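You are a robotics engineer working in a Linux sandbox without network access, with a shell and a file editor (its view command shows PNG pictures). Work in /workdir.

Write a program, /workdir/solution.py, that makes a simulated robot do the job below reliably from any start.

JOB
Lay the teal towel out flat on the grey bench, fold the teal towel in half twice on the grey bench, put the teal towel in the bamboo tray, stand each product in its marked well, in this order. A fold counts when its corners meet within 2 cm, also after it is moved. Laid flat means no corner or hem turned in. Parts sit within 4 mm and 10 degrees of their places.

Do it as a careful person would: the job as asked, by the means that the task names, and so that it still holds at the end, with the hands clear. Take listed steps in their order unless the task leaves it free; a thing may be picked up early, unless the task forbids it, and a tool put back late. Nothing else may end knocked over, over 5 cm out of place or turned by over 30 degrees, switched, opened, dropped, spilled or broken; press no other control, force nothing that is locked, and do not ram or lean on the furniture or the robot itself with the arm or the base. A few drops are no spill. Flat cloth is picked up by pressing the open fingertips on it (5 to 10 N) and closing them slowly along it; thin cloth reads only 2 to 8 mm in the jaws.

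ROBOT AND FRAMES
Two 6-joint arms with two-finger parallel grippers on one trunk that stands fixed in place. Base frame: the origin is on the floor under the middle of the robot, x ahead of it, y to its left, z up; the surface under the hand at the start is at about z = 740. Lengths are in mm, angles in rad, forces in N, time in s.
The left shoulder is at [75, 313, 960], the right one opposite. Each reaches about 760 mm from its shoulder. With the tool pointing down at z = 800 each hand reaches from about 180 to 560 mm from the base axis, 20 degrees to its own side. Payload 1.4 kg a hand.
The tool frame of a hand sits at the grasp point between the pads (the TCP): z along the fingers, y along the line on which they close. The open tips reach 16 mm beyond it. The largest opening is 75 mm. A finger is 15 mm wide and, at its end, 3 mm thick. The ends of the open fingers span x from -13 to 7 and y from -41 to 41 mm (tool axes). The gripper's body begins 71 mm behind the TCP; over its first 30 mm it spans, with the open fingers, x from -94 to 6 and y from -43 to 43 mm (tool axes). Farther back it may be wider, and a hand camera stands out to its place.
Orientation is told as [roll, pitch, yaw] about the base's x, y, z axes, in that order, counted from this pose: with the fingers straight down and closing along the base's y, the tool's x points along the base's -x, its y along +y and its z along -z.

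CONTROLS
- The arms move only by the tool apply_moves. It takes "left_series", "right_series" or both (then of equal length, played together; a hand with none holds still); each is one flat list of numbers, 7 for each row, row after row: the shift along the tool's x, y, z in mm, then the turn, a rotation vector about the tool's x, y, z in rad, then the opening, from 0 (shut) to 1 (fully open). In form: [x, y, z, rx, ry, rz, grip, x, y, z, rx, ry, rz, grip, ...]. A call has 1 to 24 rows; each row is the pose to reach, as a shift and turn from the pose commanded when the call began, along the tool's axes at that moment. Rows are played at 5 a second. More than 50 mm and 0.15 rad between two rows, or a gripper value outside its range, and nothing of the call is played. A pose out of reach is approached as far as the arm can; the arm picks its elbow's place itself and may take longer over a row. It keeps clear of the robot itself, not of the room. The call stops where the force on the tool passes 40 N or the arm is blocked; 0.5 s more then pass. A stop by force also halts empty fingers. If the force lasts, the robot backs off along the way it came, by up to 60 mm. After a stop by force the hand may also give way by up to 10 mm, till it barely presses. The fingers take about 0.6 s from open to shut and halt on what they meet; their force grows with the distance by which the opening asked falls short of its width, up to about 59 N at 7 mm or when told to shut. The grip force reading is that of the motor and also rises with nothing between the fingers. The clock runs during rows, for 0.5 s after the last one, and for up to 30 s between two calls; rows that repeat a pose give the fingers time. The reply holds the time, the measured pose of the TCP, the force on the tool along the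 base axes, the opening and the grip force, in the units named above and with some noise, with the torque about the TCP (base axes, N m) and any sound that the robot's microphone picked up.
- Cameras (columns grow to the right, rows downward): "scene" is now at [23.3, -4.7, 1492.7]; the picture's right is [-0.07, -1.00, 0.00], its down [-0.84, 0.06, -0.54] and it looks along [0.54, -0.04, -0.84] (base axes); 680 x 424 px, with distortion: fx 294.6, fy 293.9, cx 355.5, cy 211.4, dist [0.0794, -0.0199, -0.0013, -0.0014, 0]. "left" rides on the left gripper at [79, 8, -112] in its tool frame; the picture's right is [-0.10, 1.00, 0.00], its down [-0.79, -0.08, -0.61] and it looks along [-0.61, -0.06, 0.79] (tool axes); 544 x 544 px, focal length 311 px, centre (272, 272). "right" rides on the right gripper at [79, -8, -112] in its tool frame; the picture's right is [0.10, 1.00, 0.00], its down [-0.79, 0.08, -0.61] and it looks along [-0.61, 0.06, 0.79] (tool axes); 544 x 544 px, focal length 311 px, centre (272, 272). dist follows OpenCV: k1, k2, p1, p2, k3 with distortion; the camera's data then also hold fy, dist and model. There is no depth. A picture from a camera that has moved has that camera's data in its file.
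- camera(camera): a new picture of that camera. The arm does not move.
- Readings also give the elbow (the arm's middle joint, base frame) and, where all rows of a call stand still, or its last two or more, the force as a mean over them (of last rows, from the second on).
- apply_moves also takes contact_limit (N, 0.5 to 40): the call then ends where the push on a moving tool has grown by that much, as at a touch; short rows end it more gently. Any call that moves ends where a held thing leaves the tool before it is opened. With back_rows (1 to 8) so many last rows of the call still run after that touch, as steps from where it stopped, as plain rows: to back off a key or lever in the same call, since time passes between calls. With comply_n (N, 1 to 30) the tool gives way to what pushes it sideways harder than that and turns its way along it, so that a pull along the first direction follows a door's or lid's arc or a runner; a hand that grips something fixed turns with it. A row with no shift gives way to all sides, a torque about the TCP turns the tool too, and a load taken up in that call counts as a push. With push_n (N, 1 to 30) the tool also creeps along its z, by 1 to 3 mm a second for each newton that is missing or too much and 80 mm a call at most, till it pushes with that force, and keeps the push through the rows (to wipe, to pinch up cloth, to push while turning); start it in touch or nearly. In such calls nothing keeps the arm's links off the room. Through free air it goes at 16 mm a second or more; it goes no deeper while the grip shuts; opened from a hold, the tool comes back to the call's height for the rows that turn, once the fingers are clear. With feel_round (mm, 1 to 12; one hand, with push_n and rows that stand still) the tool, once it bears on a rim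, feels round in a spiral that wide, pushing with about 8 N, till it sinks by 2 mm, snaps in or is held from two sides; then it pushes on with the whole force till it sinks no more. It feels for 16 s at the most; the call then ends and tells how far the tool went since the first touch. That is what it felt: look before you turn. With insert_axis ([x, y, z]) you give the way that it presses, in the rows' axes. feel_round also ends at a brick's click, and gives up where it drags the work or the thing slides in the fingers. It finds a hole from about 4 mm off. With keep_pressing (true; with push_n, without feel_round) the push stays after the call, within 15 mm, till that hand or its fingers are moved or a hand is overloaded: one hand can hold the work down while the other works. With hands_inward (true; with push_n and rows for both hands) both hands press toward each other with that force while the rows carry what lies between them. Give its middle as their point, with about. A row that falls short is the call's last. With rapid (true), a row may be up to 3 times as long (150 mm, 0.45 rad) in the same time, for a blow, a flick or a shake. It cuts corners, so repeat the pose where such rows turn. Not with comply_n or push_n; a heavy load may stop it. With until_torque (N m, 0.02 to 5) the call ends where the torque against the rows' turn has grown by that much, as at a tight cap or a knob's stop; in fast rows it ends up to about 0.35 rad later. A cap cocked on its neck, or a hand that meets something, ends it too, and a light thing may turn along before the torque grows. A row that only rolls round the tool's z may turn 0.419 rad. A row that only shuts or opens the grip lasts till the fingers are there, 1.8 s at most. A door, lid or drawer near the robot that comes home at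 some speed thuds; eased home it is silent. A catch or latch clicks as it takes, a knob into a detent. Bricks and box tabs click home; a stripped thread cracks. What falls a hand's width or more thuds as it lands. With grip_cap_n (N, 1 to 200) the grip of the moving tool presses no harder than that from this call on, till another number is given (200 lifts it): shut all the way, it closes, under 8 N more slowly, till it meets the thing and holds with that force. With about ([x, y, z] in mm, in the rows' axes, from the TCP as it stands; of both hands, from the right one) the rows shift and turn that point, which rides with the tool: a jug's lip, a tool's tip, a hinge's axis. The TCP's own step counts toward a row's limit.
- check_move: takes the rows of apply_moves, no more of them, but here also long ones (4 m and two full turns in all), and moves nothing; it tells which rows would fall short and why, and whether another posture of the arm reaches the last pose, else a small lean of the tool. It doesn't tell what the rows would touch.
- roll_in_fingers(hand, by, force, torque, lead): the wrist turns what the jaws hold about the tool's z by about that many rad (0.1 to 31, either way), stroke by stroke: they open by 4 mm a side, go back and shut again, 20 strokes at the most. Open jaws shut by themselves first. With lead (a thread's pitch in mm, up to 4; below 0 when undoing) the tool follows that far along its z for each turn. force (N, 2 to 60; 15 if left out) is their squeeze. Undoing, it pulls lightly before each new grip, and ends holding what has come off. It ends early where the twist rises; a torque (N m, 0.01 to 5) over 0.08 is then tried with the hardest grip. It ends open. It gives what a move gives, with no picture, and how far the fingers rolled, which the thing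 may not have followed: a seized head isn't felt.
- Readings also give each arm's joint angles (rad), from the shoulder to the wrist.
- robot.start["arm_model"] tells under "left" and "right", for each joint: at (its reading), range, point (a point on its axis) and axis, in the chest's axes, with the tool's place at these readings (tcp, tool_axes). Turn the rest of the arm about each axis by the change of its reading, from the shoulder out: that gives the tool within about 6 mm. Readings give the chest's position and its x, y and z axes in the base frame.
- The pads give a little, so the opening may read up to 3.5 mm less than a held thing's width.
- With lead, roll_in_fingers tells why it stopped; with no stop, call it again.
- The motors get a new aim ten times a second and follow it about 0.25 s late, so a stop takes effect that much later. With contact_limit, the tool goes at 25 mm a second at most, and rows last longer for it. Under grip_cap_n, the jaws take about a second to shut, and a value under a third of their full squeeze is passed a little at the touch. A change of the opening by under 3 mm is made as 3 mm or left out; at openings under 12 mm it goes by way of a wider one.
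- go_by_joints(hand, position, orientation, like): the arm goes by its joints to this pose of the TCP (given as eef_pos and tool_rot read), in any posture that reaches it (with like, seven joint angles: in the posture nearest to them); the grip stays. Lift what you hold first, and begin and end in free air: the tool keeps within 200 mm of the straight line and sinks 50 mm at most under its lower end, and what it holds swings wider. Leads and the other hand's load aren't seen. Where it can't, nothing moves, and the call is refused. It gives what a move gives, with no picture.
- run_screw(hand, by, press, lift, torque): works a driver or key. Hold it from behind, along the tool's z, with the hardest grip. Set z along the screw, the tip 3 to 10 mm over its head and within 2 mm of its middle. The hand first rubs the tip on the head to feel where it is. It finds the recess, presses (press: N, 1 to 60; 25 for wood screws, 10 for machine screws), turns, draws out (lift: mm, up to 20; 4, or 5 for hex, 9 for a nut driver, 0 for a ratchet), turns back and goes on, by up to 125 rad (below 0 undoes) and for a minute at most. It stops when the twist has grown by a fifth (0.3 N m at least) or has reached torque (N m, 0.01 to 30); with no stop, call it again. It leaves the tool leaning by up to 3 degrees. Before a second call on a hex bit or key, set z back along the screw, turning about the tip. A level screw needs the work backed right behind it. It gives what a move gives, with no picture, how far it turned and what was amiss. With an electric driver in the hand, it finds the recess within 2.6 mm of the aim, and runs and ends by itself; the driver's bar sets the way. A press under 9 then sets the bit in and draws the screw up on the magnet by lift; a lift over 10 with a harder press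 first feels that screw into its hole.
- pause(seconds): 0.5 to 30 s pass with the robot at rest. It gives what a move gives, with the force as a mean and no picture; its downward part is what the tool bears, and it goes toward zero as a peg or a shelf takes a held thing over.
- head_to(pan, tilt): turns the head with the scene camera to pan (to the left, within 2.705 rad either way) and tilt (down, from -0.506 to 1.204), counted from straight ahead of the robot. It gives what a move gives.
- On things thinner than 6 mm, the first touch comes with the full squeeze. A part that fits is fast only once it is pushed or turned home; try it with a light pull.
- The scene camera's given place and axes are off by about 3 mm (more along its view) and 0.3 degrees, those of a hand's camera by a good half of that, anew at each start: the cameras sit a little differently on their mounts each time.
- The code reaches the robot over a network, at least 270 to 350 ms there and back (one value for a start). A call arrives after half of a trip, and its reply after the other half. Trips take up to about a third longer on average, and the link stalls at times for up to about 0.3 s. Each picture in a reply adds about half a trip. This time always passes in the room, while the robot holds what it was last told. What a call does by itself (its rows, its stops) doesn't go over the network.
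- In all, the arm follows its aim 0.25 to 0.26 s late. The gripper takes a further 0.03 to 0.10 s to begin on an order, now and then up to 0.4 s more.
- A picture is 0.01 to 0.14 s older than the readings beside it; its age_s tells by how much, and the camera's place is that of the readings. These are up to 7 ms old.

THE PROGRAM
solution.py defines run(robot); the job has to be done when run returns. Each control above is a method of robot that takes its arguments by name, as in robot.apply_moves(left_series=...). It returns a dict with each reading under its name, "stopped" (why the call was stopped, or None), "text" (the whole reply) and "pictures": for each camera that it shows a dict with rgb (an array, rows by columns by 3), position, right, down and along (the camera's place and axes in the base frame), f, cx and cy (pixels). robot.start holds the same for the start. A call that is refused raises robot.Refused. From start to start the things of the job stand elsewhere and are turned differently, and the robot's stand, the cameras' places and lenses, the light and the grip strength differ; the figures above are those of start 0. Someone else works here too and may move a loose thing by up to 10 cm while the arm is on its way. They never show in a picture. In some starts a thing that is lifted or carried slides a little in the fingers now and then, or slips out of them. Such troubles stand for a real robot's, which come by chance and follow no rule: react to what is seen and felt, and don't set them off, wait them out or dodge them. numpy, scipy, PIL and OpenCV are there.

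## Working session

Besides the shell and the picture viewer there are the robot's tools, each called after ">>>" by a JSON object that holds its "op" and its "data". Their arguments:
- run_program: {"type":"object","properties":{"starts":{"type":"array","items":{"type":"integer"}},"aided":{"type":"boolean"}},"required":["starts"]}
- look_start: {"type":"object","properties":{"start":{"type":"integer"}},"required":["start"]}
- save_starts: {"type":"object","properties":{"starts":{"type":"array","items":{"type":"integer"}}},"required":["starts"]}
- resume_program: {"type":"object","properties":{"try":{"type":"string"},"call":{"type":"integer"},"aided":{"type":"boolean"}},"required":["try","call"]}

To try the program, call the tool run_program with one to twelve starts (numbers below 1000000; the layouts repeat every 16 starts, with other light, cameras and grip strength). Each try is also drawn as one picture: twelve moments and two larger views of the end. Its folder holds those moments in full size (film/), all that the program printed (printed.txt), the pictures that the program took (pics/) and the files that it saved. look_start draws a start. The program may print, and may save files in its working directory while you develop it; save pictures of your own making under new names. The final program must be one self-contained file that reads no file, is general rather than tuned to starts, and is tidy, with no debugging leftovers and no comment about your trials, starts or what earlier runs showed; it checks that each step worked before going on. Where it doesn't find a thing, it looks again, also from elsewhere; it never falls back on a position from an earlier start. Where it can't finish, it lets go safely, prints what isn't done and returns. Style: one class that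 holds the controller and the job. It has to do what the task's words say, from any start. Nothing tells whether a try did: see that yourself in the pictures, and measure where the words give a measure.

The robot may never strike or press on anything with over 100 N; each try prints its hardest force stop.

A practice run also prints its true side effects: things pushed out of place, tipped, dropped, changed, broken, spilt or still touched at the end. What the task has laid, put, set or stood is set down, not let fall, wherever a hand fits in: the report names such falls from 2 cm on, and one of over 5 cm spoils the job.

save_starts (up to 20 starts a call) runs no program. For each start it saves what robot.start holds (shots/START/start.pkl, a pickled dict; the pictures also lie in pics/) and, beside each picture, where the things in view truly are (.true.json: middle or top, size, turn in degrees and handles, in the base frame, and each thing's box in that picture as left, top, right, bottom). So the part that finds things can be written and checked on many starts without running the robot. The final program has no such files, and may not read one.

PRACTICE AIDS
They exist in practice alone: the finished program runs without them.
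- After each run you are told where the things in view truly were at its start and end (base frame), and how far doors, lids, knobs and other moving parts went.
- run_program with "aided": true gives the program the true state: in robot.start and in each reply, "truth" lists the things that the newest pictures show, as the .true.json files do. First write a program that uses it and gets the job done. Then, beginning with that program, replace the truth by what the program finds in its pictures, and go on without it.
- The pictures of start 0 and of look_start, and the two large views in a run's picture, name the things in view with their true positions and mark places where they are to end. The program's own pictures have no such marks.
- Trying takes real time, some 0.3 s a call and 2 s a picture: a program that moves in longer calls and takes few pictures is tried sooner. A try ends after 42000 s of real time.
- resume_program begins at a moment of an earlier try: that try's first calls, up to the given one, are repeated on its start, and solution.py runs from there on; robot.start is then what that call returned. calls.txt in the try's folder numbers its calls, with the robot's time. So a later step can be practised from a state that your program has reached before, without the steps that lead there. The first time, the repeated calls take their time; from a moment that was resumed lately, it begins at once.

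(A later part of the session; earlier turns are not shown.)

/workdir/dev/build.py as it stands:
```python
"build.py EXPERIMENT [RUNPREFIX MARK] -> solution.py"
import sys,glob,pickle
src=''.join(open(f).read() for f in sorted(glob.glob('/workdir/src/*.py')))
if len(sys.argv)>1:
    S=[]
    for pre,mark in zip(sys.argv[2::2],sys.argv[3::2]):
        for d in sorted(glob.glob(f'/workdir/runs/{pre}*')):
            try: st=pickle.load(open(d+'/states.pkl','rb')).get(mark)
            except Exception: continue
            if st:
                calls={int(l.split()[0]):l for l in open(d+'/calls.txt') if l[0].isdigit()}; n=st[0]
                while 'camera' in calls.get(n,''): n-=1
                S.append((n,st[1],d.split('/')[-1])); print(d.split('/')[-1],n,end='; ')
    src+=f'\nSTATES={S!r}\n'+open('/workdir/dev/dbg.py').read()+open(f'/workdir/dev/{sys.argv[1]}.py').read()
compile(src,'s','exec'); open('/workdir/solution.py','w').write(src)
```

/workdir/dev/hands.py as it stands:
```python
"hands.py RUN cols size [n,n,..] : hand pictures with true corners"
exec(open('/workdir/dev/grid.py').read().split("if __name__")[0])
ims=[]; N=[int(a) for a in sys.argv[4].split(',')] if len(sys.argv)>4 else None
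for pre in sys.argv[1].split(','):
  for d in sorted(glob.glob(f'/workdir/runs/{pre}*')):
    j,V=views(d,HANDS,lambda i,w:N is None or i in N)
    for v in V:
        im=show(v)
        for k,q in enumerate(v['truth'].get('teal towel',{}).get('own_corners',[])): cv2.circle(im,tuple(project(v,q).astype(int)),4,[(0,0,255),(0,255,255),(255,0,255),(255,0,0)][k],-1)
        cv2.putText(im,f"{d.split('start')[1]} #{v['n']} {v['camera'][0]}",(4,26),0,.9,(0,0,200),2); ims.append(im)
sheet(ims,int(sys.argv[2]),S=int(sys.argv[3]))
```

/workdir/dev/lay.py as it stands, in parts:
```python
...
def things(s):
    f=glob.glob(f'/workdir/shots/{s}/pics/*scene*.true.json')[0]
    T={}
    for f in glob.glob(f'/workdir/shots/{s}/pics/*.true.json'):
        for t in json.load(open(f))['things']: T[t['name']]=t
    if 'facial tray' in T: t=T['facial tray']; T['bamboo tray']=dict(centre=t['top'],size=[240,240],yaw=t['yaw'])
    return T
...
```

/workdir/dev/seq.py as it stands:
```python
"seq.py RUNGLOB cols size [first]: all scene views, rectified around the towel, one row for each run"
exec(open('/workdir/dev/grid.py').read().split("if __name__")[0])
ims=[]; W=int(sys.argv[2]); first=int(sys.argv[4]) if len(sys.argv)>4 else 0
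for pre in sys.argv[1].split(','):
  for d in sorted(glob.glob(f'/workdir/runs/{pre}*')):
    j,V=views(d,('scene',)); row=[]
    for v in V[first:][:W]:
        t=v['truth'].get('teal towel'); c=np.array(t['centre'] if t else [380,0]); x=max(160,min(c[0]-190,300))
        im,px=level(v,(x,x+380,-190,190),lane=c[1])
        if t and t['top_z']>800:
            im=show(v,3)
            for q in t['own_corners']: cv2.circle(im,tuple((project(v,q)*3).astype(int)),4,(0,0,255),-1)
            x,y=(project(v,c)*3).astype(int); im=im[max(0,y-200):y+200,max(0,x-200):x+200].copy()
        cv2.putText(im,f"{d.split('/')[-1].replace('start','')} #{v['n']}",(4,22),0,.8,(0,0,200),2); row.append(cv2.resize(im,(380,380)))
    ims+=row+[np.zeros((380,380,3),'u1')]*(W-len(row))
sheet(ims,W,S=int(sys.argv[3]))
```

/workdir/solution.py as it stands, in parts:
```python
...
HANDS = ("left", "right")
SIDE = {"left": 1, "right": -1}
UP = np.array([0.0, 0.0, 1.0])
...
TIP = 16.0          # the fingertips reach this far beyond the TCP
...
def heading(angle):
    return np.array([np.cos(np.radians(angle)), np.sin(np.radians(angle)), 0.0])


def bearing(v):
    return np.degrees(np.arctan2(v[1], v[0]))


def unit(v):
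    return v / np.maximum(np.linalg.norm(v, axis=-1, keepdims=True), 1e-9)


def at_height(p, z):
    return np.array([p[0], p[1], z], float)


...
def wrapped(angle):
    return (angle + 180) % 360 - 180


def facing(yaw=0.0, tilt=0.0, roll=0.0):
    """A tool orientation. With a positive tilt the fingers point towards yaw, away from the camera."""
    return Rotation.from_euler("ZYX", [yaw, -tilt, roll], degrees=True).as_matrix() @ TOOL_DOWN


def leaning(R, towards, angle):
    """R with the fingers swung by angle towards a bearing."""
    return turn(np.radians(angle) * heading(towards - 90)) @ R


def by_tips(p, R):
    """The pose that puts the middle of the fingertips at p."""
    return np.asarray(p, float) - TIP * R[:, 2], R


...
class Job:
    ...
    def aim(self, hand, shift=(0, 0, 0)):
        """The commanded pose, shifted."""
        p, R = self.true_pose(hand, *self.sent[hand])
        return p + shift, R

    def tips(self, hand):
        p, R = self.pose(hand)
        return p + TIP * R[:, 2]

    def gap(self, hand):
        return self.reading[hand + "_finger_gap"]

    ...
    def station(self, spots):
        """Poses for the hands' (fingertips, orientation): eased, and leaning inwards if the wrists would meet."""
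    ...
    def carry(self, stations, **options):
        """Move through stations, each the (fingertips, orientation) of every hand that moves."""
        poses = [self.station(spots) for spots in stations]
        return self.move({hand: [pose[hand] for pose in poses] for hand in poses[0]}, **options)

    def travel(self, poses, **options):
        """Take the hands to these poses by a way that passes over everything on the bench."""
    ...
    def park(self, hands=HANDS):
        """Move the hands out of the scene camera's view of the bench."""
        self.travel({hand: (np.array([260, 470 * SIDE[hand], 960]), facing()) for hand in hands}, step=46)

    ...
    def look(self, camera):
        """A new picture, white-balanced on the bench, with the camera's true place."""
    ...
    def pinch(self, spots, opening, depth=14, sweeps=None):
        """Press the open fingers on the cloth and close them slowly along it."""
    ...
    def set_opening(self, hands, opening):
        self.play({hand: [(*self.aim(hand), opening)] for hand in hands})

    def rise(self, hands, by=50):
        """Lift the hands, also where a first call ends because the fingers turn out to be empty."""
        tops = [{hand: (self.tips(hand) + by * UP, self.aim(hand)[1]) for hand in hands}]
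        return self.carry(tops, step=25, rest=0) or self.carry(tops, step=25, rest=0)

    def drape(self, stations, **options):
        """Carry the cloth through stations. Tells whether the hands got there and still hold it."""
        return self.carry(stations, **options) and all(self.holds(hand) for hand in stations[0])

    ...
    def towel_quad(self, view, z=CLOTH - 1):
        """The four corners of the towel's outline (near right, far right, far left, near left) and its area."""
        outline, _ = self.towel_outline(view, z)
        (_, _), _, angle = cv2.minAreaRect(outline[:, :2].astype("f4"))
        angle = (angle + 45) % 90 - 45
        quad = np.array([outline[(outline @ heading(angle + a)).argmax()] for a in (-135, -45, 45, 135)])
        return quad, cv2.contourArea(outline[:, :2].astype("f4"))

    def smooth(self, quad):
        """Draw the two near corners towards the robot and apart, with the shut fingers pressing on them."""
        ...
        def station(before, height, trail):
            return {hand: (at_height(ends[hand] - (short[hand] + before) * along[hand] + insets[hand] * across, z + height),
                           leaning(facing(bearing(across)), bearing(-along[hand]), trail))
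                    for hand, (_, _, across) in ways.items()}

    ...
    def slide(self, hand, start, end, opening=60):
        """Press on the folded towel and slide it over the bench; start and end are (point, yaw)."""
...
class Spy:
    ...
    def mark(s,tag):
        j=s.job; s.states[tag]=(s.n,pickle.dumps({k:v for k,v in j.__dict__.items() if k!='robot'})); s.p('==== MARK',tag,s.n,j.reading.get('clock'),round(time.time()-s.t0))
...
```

>>> {"op": "resume_program", "data": {"try": "022_start7", "call": 43, "aided": true}}

```text
start 7: the program ran to its end; ended at 194 s after 38 calls; force stops 0; side effects: none; picture: runs/030_start7/film.png
truly, at the start (base frame, mm): teal towel middle [404.0, 1.0, 758.0], its own corners [[280.0, -23.0, 743.0], [403.0, -98.0, 743.0], [526.0, -28.0, 743.0], [370.0, 110.0, 743.0]], 35% lying open; grey bench top [600.0, -55.0, 740.0], turned -90.0 degrees; facial tray top [343.0, -437.0, 745.0], turned -107.0 degrees; facial caddy middle [676.0, 226.0, 750.0], turned -130.0 degrees; small cleanser bottle middle [477.0, 212.0, 792.0], turned -97.0 degrees; small toner bottle middle [470.0, 144.0, 788.0], turned -97.0 degrees; small serum bottle middle [494.0, 355.0, 773.0], turned -131.0 degrees; small mask jar middle [402.0, 152.0, 769.0], turned -97.0 degrees; small cream jar middle [418.0, 287.0, 768.0], turned -97.0 degrees; small eye gel vial middle [410.0, 219.0, 776.0], turned -97.0 degrees; goods board middle [444.0, 216.0, 744.0], turned -97.0 degrees
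truly, at the end (base frame, mm): teal towel middle [315.0, -148.0, 752.0], its own corners [[245.0, -230.0, 744.0], [249.0, -232.0, 750.0], [253.0, -235.0, 754.0], [238.0, -214.0, 758.0]], 28% lying open; grey bench top [600.0, -55.0, 740.0], turned -90.0 degrees; facial tray top [343.0, -437.0, 745.0], turned -107.0 degrees; facial caddy middle [676.0, 226.0, 750.0], turned -130.0 degrees; small cleanser bottle middle [477.0, 212.0, 792.0], turned -97.0 degrees; small toner bottle middle [470.0, 144.0, 788.0], turned -97.0 degrees; small serum bottle middle [494.0, 355.0, 773.0], turned -131.0 degrees; small mask jar middle [402.0, 152.0, 769.0], turned -97.0 degrees; small cream jar middle [418.0, 287.0, 768.0], turned -97.0 degrees; small eye gel vial middle [410.0, 220.0, 776.0], turned -97.0 degrees; bamboo tray middle [343.0, -437.0, 751.0], turned -107.0 degrees; goods board middle [444.0, 216.0, 744.0], turned -97.0 degrees
smooth 0.98 [] 751.0 | f1 0.53 [ 4 10] 759.0 | f2 0.28 [ 4  5  9 17 21 25] 779.0 |
```

>>> {"op": "resume_program", "data": {"try": "022_start13", "call": 41, "aided": true}}

```text
start 13: the program ran to its end; ended at 152 s after 28 calls; force stops 0; side effects: none; picture: runs/031_start13/film.png
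truly, at the start (base frame, mm): teal towel middle [404.0, 101.0, 758.0], its own corners [[280.0, 77.0, 743.0], [403.0, 2.0, 743.0], [526.0, 72.0, 743.0], [370.0, 210.0, 743.0]], 35% lying open; grey bench top [600.0, 45.0, 740.0], turned -90.0 degrees; facial tray top [360.0, -261.0, 745.0], turned -110.0 degrees; facial caddy middle [668.0, 263.0, 750.0], turned 71.0 degrees; small cleanser bottle middle [466.0, 339.0, 792.0], turned -94.0 degrees; small toner bottle middle [461.0, 271.0, 788.0], turned -94.0 degrees; small serum bottle middle [471.0, 407.0, 781.0], turned -94.0 degrees; small mask jar middle [393.0, 276.0, 769.0], turned -94.0 degrees; small cream jar middle [373.0, 459.0, 764.0], turned 179.0 degrees; small eye gel vial middle [398.0, 344.0, 776.0], turned -94.0 degrees; bamboo tray middle [360.0, -261.0, 751.0], turned -110.0 degrees; goods board middle [432.0, 341.0, 744.0], turned -94.0 degrees
truly, at the end (base frame, mm): teal towel middle [423.0, 70.0, 743.0], its own corners [[300.0, -108.0, 750.0], [606.0, -50.0, 743.0], [551.0, 243.0, 746.0], [247.0, 198.0, 744.0]], 98% lying open; grey bench top [600.0, 45.0, 740.0], turned -90.0 degrees; facial tray top [360.0, -261.0, 745.0], turned -110.0 degrees; facial caddy middle [668.0, 263.0, 750.0], turned 71.0 degrees; small cleanser bottle middle [466.0, 339.0, 792.0], turned -94.0 degrees; small toner bottle middle [461.0, 271.0, 788.0], turned -94.0 degrees; small serum bottle middle [471.0, 407.0, 781.0], turned -94.0 degrees; small mask jar middle [393.0, 276.0, 769.0], turned -94.0 degrees; small cream jar middle [373.0, 459.0, 764.0], turned 179.0 degrees; small eye gel vial middle [398.0, 344.0, 776.0], turned -94.0 degrees; goods board middle [432.0, 341.0, 744.0], turned -94.0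 degrees; bamboo tray middle [360.0, -261.0, 751.0], turned -110.0 degrees
smooth 0.99 [] 751.0 | f1 0.98 [298 307] 753.0 |
```

```bash
cd /workdir && for d in 030 031; do grep '^W\|>>\|Error\|cam scene\| pinch/' runs/$d*/out.txt | sed 's/_run_code//; s/err.*gap/gap/' | cut -c1-130; done; python3 dev/seq.py 030,031 2 300 1; cp tmp/a.png tmp/b.png; python3 dev/hands.py 030,031 6 300; python3 -c "
import cv2,numpy as np
a=cv2.imread('tmp/a.png');b=cv2.imread('tmp/b.png');b=np.hstack([b[:300],b[300:]]);b=cv2.copyMakeBorder(b,0,0,0,a.shape[1]-b.shape[1],0);cv2.imwrite('tmp/a.png',np.vstack([b,a]))"
```

```text
45 cam scene look/tw/ [[214, -218, 747], [527, -203, 743], [522, 110, 747], [210, 88, 744]] 751.0 0.98
51 127.7 pinch/take_edge/fold l tips [506.9  86.8 751.5] gap 18.7
51 127.7 pinch/take_edge/fold r tips [ 503.  -191.5  747. ] gap 20.7
     >> ['stopped in row 7 (right hand): the held thing left the tool; the commanded pose is now the measured one']
52 129.3 pinch/take_edge/fold l tips [506.9  86.6 747.4] gap 18.7
52 129.3 pinch/take_edge/fold r tips [ 503.5 -191.4  743.3] gap 20.9
53 143.2 pinch/take_edge/fold l tips [506.7  86.5 747.1] gap 4.4
53 143.2 pinch/take_edge/fold r tips [ 506.2 -192.1  743.5] gap 4.4
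W right [ 250.1 -230.1  744.5] 154.0 [75. 29. 58.] 242.0 62.0
W left [227.5  87.8 744.5] 159.9 [ 96. -14.  58.] 238.0 66.0
66 cam scene look/tw/ [[247, -230, 747], [251, -231, 759], [238, 79, 752], [228, 83, 744]] 759.0 0.53
71 175.7 pinch/take_edge/fold r tips [258.1  52.7 749.9] gap 5.5
W right [ 246.6 -232.   749. ] 172.8 [27. 88. 59.] 270.0 28.0
81 cam scene look/tw/ [[245, -230, 744], [249, -232, 750], [253, -235, 754], [238, -214, 758]] 779.0 0.28
43 cam scene look/tw/ [[214, -85, 748], [527, -79, 743], [530, 234, 743], [218, 217, 744]] 751.0 0.99
49 119.0 pinch/take_edge/fold l tips [499.6 218.7 742.1] gap 5.1
49 119.0 pinch/take_edge/fold r tips [506.4 -58.1 747.4] gap 0.0
55 129.1 pinch/take_edge/fold r tips [524.3 -42.8 748.1] gap 0.0
61 139.2 pinch/take_edge/fold r tips [550.5 -28.1 749.4] gap 0.0
69 cam scene look/tw/ [[300, -108, 750], [606, -50, 743], [551, 243, 746], [247, 198, 744]] 753.0 0.98
```

View /workdir/tmp/a.png

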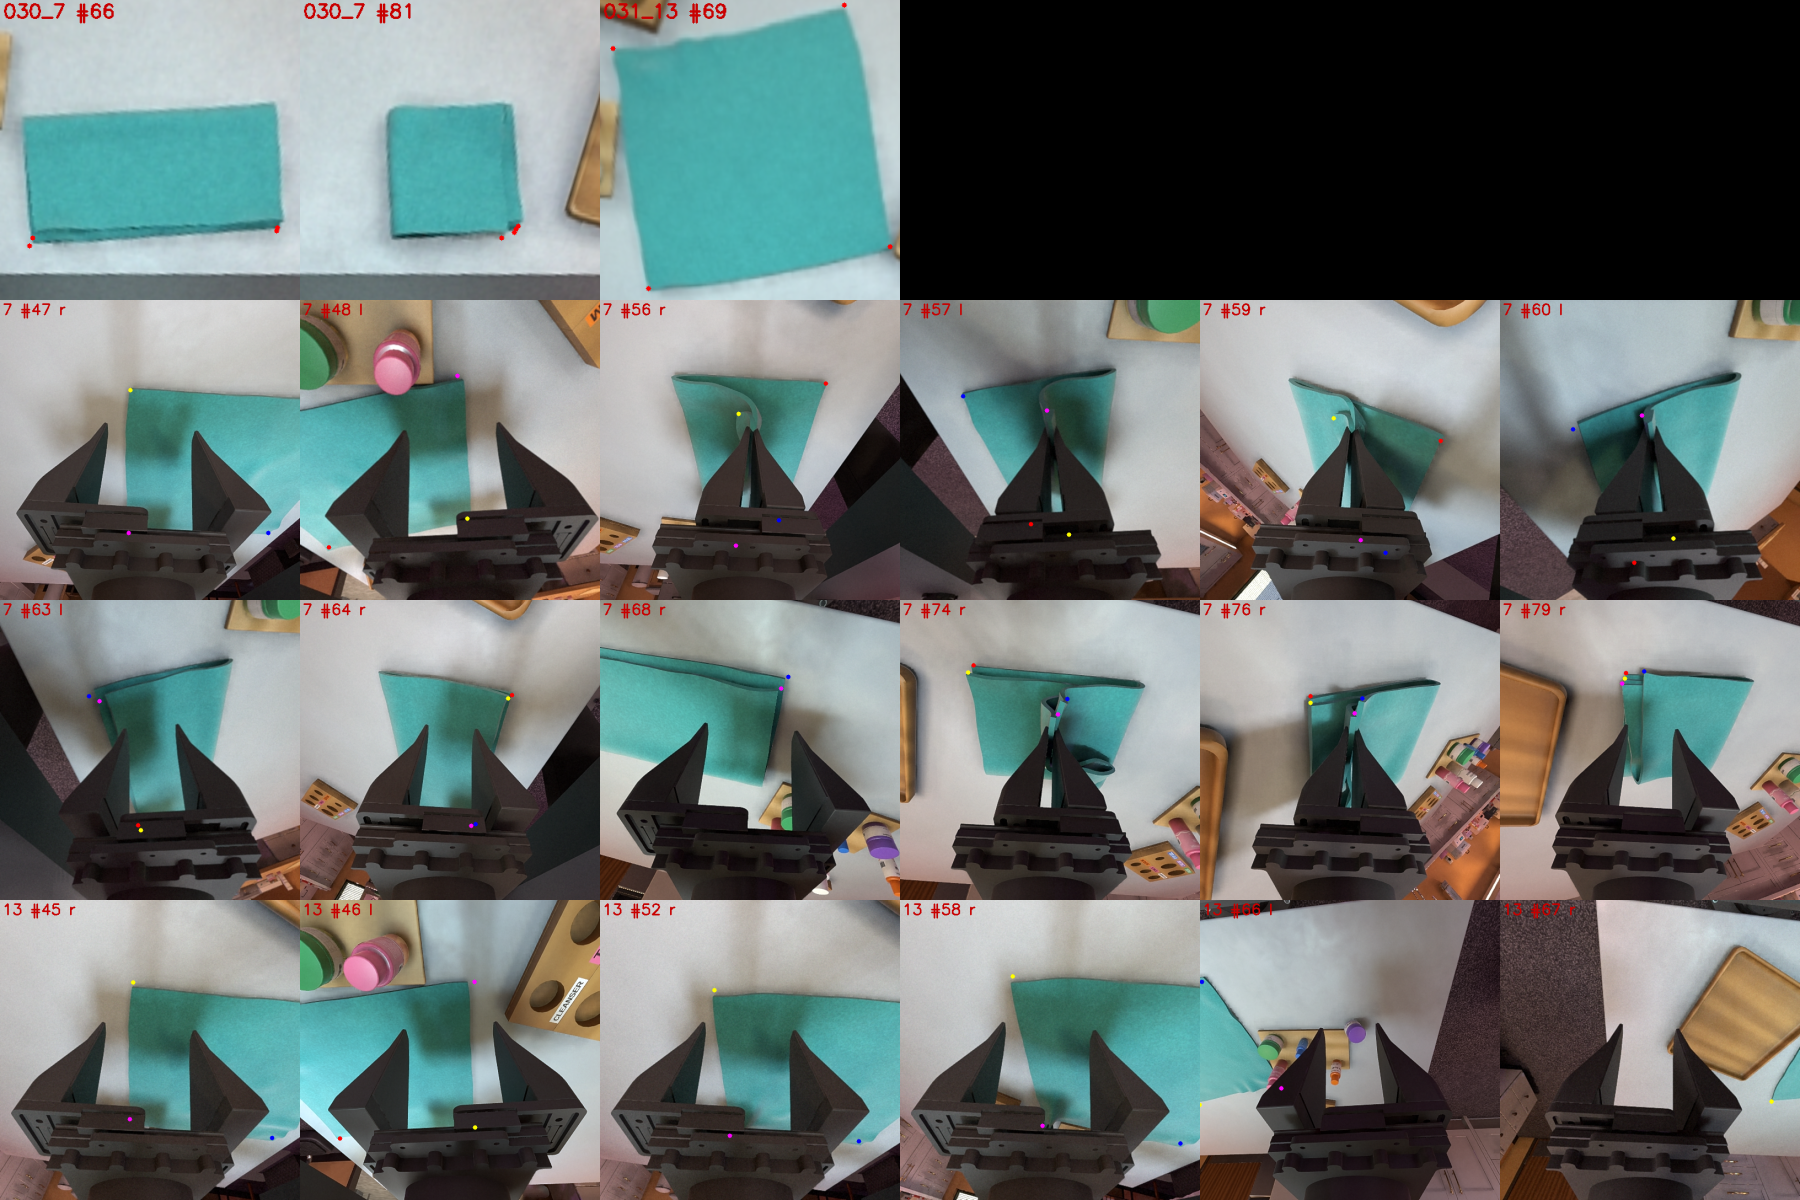

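```bash
cd /workdir && cat > dev/x8.py <<'E'
def tw(j,s,tag,park=True):
    if park: j.park()
    v=j.look('scene'); t=s.truth['teal towel']; c=np.array(t['own_corners']); q,a=j.towel_quad(v,752); s.mark(tag)
    D=np.linalg.norm(c[:,None]-c,axis=-1)[np.triu_indices(4,1)]
    print(tag,t['lies_open'],np.sort(D).astype(int),t['top_z'],end=' | '); return q
def grab(j,mid,inward,ins,gap,roll,z=756):
    p=at_height(mid+ins*heading(inward),z); R=leaning(facing(wrapped(inward-90+20)-20 if abs(wrapped(inward-110))<90 else inward+90),inward,roll)
    j.travel({'right':by_tips(p+60*UP,R)},opening=gap); j.look('right'); j.pinch({'right':(p,R)},gap,18,{'right':heading(inward)}); j.look('right'); return R
def main(j,s):
    q=tw(j,s,'f2'); tray=j.things['tray']; T=at_height(tray,745); ty=(tray[2]+45)%90-45; H='right'
    if MODE=='turn':
        c=at_height(q.mean(0),756); a=bearing(q[1]-q[0]); j.slide(H,(c,125),(np.array([350,-130,756.]),125-180-a+ty/2)); q=tw(j,s,'turned')
    if MODE in('low','turn'):
        inward=bearing(q[1]-q[0])+90; R=grab(j,q[:2].mean(0) if MODE=='turn' else .65*q[0]+.35*q[1],inward,20,60,15); p=j.tips(H); R2=leaning(facing(ty),ty+90,30)
        E=T-55*heading(ty+90)-(0 if MODE=='turn' else 24)*heading(ty)
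        ok=j.drape([{H:(at_height(p,790),R)},{H:(at_height(T+110*heading(ty+90)+E-T+55*heading(ty+90),815),R2)}],step=12); j.look('scene')
        ok=j.drape([{H:(at_height(E+25*heading(ty+90),805),R2)},{H:(at_height(E,765),R2)}],step=12); j.look('scene')
    if MODE=='hang':
        inward=bearing(q[1]-q[0])-90; R=grab(j,q[2:].mean(0),inward,18,60,12); p=j.tips(H); u=heading(inward); w=heading(ty-90)
        def st(o,z,l): return {H:(at_height(T+(o-55)*w,z),leaning(facing(ty),ty-90,l))}
        ok=j.drape([{H:(at_height(p,785),R)},{H:(at_height(p+50*u,850),R)},{H:(at_height(p+110*u,915),R)},st(150,925,25)],step=12,rest=3); j.look('scene')
        ok=j.drape([st(135,880,30),st(60,815,35),st(0,768,35)],step=12); j.look('scene')
    j.set_opening([H],55); j.rise([H],70); tw(j,s,'tray')
E
cat > dev/x9.py <<'E'
def corners(j,s):
    j.look('scene'); return np.array(s.truth['teal towel']['own_corners'])
def main(j,s):
    seed=int(STATE[2].split('start')[1]); c=corners(j,s); I={'left':(2,3),'right':(1,0)}
    V=[(4,19,1),(8,17,1),(4,24,1),(1,19,1),(6,19,1),(4,19,0),(12,17,1),(6,15,1),(6,22,1),(8,19,0)]
    for k,(roll,d,pl) in enumerate(V):
        u=unit(at_height(c[[0,3]].mean(0)-c[[1,2]].mean(0),0)); A=bearing(-u); W={h:heading(A-90*SIDE[h]) for h in HANDS}
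        def spots(z): return {h:(at_height(c[I[h][0]]+d*u+16*W[h],744+z),leaning(facing(A-90*SIDE[h]),A+180,roll)) for h in HANDS}
        j.travel(j.station(spots(50)),opening=42) if k==0 else j.carry([spots(40)],opening=42)
        j.pinch({h:(p+TIP*R[:,2],R) for h,(p,R) in j.station(spots(0)).items()},42,14,{h:u*pl for h in HANDS}); g={h:j.gap(h) for h in HANDS}; T={h:j.tips(h) for h in HANDS}; Q={h:j.aim(h)[1] for h in HANDS}
        j.drape([{h:(T[h]+z*UP+e*u,Q[h]) for h in HANDS} for z,e in((25,5),(70,50))],step=14); c1=corners(j,s)
        for h in HANDS: s.p('STUDY',h[0],roll,d,pl,'gap',g[h],j.gap(h),'corner',(c1[I[h][0]]-j.tips(h)).round(),'s',(315-(T[h]-c1[I[h][1]])@-u).round(),'drag',(c1-c)[I[h][1],0])
        j.carry([{h:(T[h]+12*UP-5*u,Q[h]) for h in HANDS}],step=14); j.set_opening(HANDS,42); j.rise(HANDS,40); c=corners(j,s)
        if c[[0,3],0].max()>250 or s.truth['teal towel']['lies_open']<.95: j.smooth(c); c=corners(j,s); j.travel(j.station(spots(50)),opening=42)
E
for m in low turn hang; do python3 dev/build.py x8 030 f2; echo "MODE='$m'" >> solution.py; cp solution.py tmp/sol_$m.py; done; cp tmp/sol_low.py solution.py
```

```text
030_start7 80; 030_start7 80; 030_start7 80; 
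```

>>> {"op": "resume_program", "data": {"try": "030_start7", "call": 80, "aided": true}}

```text
start 7: the program ran to its end; ended at 224 s after 16 calls; force stops 0; side effects: none; picture: runs/032_start7/film.png
truly, at the start (base frame, mm): teal towel middle [404.0, 1.0, 758.0], its own corners [[280.0, -23.0, 743.0], [403.0, -98.0, 743.0], [526.0, -28.0, 743.0], [370.0, 110.0, 743.0]], 35% lying open; grey bench top [600.0, -55.0, 740.0], turned -90.0 degrees; facial tray top [343.0, -437.0, 745.0], turned -107.0 degrees; facial caddy middle [676.0, 226.0, 750.0], turned -130.0 degrees; small cleanser bottle middle [477.0, 212.0, 792.0], turned -97.0 degrees; small toner bottle middle [470.0, 144.0, 788.0], turned -97.0 degrees; small serum bottle middle [494.0, 355.0, 773.0], turned -131.0 degrees; small mask jar middle [402.0, 152.0, 769.0], turned -97.0 degrees; small cream jar middle [418.0, 287.0, 768.0], turned -97.0 degrees; small eye gel vial middle [410.0, 219.0, 776.0], turned -97.0 degrees; goods board middle [444.0, 216.0, 744.0], turned -97.0 degrees
truly, at the end (base frame, mm): teal towel middle [336.0, -448.0, 759.0], its own corners [[246.0, -487.0, 748.0], [245.0, -500.0, 751.0], [251.0, -506.0, 756.0], [241.0, -479.0, 764.0]], 27% lying open; grey bench top [600.0, -55.0, 740.0], turned -90.0 degrees; facial tray top [343.0, -437.0, 745.0], turned -107.0 degrees; facial caddy middle [676.0, 226.0, 750.0], turned -130.0 degrees; small cleanser bottle middle [477.0, 212.0, 792.0], turned -97.0 degrees; small toner bottle middle [470.0, 144.0, 788.0], turned -97.0 degrees; small serum bottle middle [494.0, 355.0, 773.0], turned -131.0 degrees; small mask jar middle [402.0, 152.0, 769.0], turned -97.0 degrees; small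 cream jar middle [418.0, 287.0, 768.0], turned -97.0 degrees; small eye gel vial middle [410.0, 220.0, 776.0], turned -97.0 degrees; bamboo tray middle [343.0, -437.0, 751.0], turned -107.0 degrees; goods board middle [444.0, 216.0, 744.0], turned -97.0 degrees
f2 0.28 [ 6  7 13 22 22 26] 779.0 | tray 0.27 [ 9 13 18 21 25 29] 790.0 |
```

```bash
cd /workdir && cp tmp/sol_turn.py solution.py
```

```text
(no output)
```

>>> {"op": "resume_program", "data": {"try": "030_start7", "call": 80, "aided": true}}

```text
start 7: the program ran to its end; ended at 247 s after 24 calls; force stops 0; side effects: none; picture: runs/033_start7/film.png
truly, at the start (base frame, mm): teal towel middle [404.0, 1.0, 758.0], its own corners [[280.0, -23.0, 743.0], [403.0, -98.0, 743.0], [526.0, -28.0, 743.0], [370.0, 110.0, 743.0]], 35% lying open; grey bench top [600.0, -55.0, 740.0], turned -90.0 degrees; facial tray top [343.0, -437.0, 745.0], turned -107.0 degrees; facial caddy middle [676.0, 226.0, 750.0], turned -130.0 degrees; small cleanser bottle middle [477.0, 212.0, 792.0], turned -97.0 degrees; small toner bottle middle [470.0, 144.0, 788.0], turned -97.0 degrees; small serum bottle middle [494.0, 355.0, 773.0], turned -131.0 degrees; small mask jar middle [402.0, 152.0, 769.0], turned -97.0 degrees; small cream jar middle [418.0, 287.0, 768.0], turned -97.0 degrees; small eye gel vial middle [410.0, 219.0, 776.0], turned -97.0 degrees; goods board middle [444.0, 216.0, 744.0], turned -97.0 degrees
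truly, at the end (base frame, mm): teal towel middle [332.0, -444.0, 759.0], its own corners [[418.0, -365.0, 751.0], [411.0, -369.0, 756.0], [408.0, -383.0, 761.0], [416.0, -415.0, 763.0]], 27% lying open; grey bench top [600.0, -55.0, 740.0], turned -90.0 degrees; facial tray top [343.0, -437.0, 745.0], turned -107.0 degrees; facial caddy middle [676.0, 226.0, 750.0], turned -130.0 degrees; small cleanser bottle middle [477.0, 212.0, 792.0], turned -97.0 degrees; small toner bottle middle [470.0, 144.0, 788.0], turned -97.0 degrees; small serum bottle middle [494.0, 355.0, 773.0], turned -131.0 degrees; small mask jar middle [402.0, 152.0, 769.0], turned -97.0 degrees; small cream jar middle [418.0, 287.0, 768.0], turned -97.0 degrees; small eye gel vial middle [410.0, 220.0, 776.0], turned -97.0 degrees; bamboo tray middle [343.0, -437.0, 751.0], turned -107.0 degrees; goods board middle [444.0, 216.0, 744.0], turned -97.0 degrees
f2 0.28 [ 6  7 13 22 22 26] 779.0 | turned 0.28 [ 5  6 12 25 25 28] 776.0 | tray 0.27 [ 9 15 22 33 46 51] 789.0 |
```

```bash
cd /workdir && cp tmp/sol_hang.py solution.py
```

```text
(no output)
```

>>> {"op": "resume_program", "data": {"try": "030_start7", "call": 80, "aided": true}}

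```text
start 7: the program ran to its end; ended at 232 s after 17 calls; force stops 0; side effects: none; picture: runs/034_start7/film.png
truly, at the start (base frame, mm): teal towel middle [404.0, 1.0, 758.0], its own corners [[280.0, -23.0, 743.0], [403.0, -98.0, 743.0], [526.0, -28.0, 743.0], [370.0, 110.0, 743.0]], 35% lying open; grey bench top [600.0, -55.0, 740.0], turned -90.0 degrees; facial tray top [343.0, -437.0, 745.0], turned -107.0 degrees; facial caddy middle [676.0, 226.0, 750.0], turned -130.0 degrees; small cleanser bottle middle [477.0, 212.0, 792.0], turned -97.0 degrees; small toner bottle middle [470.0, 144.0, 788.0], turned -97.0 degrees; small serum bottle middle [494.0, 355.0, 773.0], turned -131.0 degrees; small mask jar middle [402.0, 152.0, 769.0], turned -97.0 degrees; small cream jar middle [418.0, 287.0, 768.0], turned -97.0 degrees; small eye gel vial middle [410.0, 219.0, 776.0], turned -97.0 degrees; goods board middle [444.0, 216.0, 744.0], turned -97.0 degrees
truly, at the end (base frame, mm): teal towel middle [342.0, -432.0, 758.0], its own corners [[232.0, -491.0, 750.0], [254.0, -494.0, 759.0], [278.0, -504.0, 758.0], [262.0, -476.0, 762.0]], 29% lying open; grey bench top [600.0, -55.0, 740.0], turned -90.0 degrees; facial tray top [343.0, -437.0, 745.0], turned -107.0 degrees; facial caddy middle [676.0, 226.0, 750.0], turned -130.0 degrees; small cleanser bottle middle [477.0, 212.0, 792.0], turned -97.0 degrees; small toner bottle middle [470.0, 144.0, 788.0], turned -97.0 degrees; small serum bottle middle [494.0, 355.0, 773.0], turned -131.0 degrees; small mask jar middle [402.0, 152.0, 769.0], turned -97.0 degrees; small cream jar middle [418.0, 287.0, 768.0], turned -97.0 degrees; small eye gel vial middle [410.0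, 220.0, 776.0], turned -97.0 degrees; bamboo tray middle [343.0, -437.0, 751.0], turned -107.0 degrees; goods board middle [444.0, 216.0, 744.0], turned -97.0 degrees
f2 0.28 [ 6  7 13 22 22 26] 779.0 | tray 0.29 [19 23 26 32 35 48] 790.0 |
```

```bash
cd /workdir && for d in 032 033 034; do grep '^W\|>>\|Error\|cam scene\| pinch/' runs/$d*/out.txt | sed 's/_run_code//; s/err.*gap/gap/' | cut -c1-130; done; python3 dev/seq.py 032,033,034 4 330 1; python3 dev/build.py x9 022 smooth
```

```text
82 cam scene look/tw/ [[245, -230, 744], [249, -232, 750], [253, -235, 754], [238, -214, 758]] 779.0 0.28
87 206.4 pinch/grab/ r tips [ 296.4 -175.3  749.6] gap 10.3
90 cam scene look//_run_module_as_main [[312, -349, 803], [308, -351, 809], [310, -341, 813], [298, -299, 831]] 847.0 0.21
92 cam scene look//_run_module_as_main [[262, -490, 750], [261, -499, 755], [263, -495, 766], [257, -460, 800]] 801.0 0.24
96 cam scene look/tw/ [[246, -487, 748], [245, -500, 751], [251, -506, 756], [241, -479, 764]] 790.0 0.27
82 cam scene look/tw/ [[245, -230, 744], [249, -232, 750], [253, -235, 754], [238, -214, 758]] 779.0 0.28
90 cam scene look/tw/ [[428, -45, 744], [426, -44, 749], [422, -42, 754], [437, -66, 756]] 776.0 0.28
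95 229.5 pinch/grab/ r tips [ 363.9 -151.   749.4] gap 12.5
98 cam scene look//_run_module_as_main [[448, -240, 744], [446, -240, 749], [445, -248, 755], [455, -280, 758]] 842.0 0.2
100 cam scene look//_run_module_as_main [[418, -365, 751], [411, -369, 756], [408, -384, 761], [415, -416, 762]] 796.0 0.25
104 cam scene look/tw/ [[418, -365, 751], [411, -369, 756], [408, -383, 761], [416, -415, 763]] 789.0 0.27
82 cam scene look/tw/ [[245, -230, 744], [249, -232, 750], [253, -235, 754], [238, -214, 758]] 779.0 0.28
87 207.2 pinch/grab/ r tips [ 317.8 -111.2  750.5] gap 12.1
91 cam scene look//_run_module_as_main [[232, -506, 769], [250, -532, 781], [266, -533, 789], [243, -536, 818]] 949.0 0.11
93 cam scene look//_run_module_as_main [[232, -490, 749], [254, -494, 760], [278, -504, 759], [262, -475, 761]] 796.0 0.26
97 cam scene look/tw/ [[232, -491, 750], [254, -494, 759], [278, -504, 758], [262, -476, 762]] 790.0 0.29
022_start0 43; 022_start13 41; 022_start3 41; 022_start5 48; 022_start7 43; 022_start9 41; 
```

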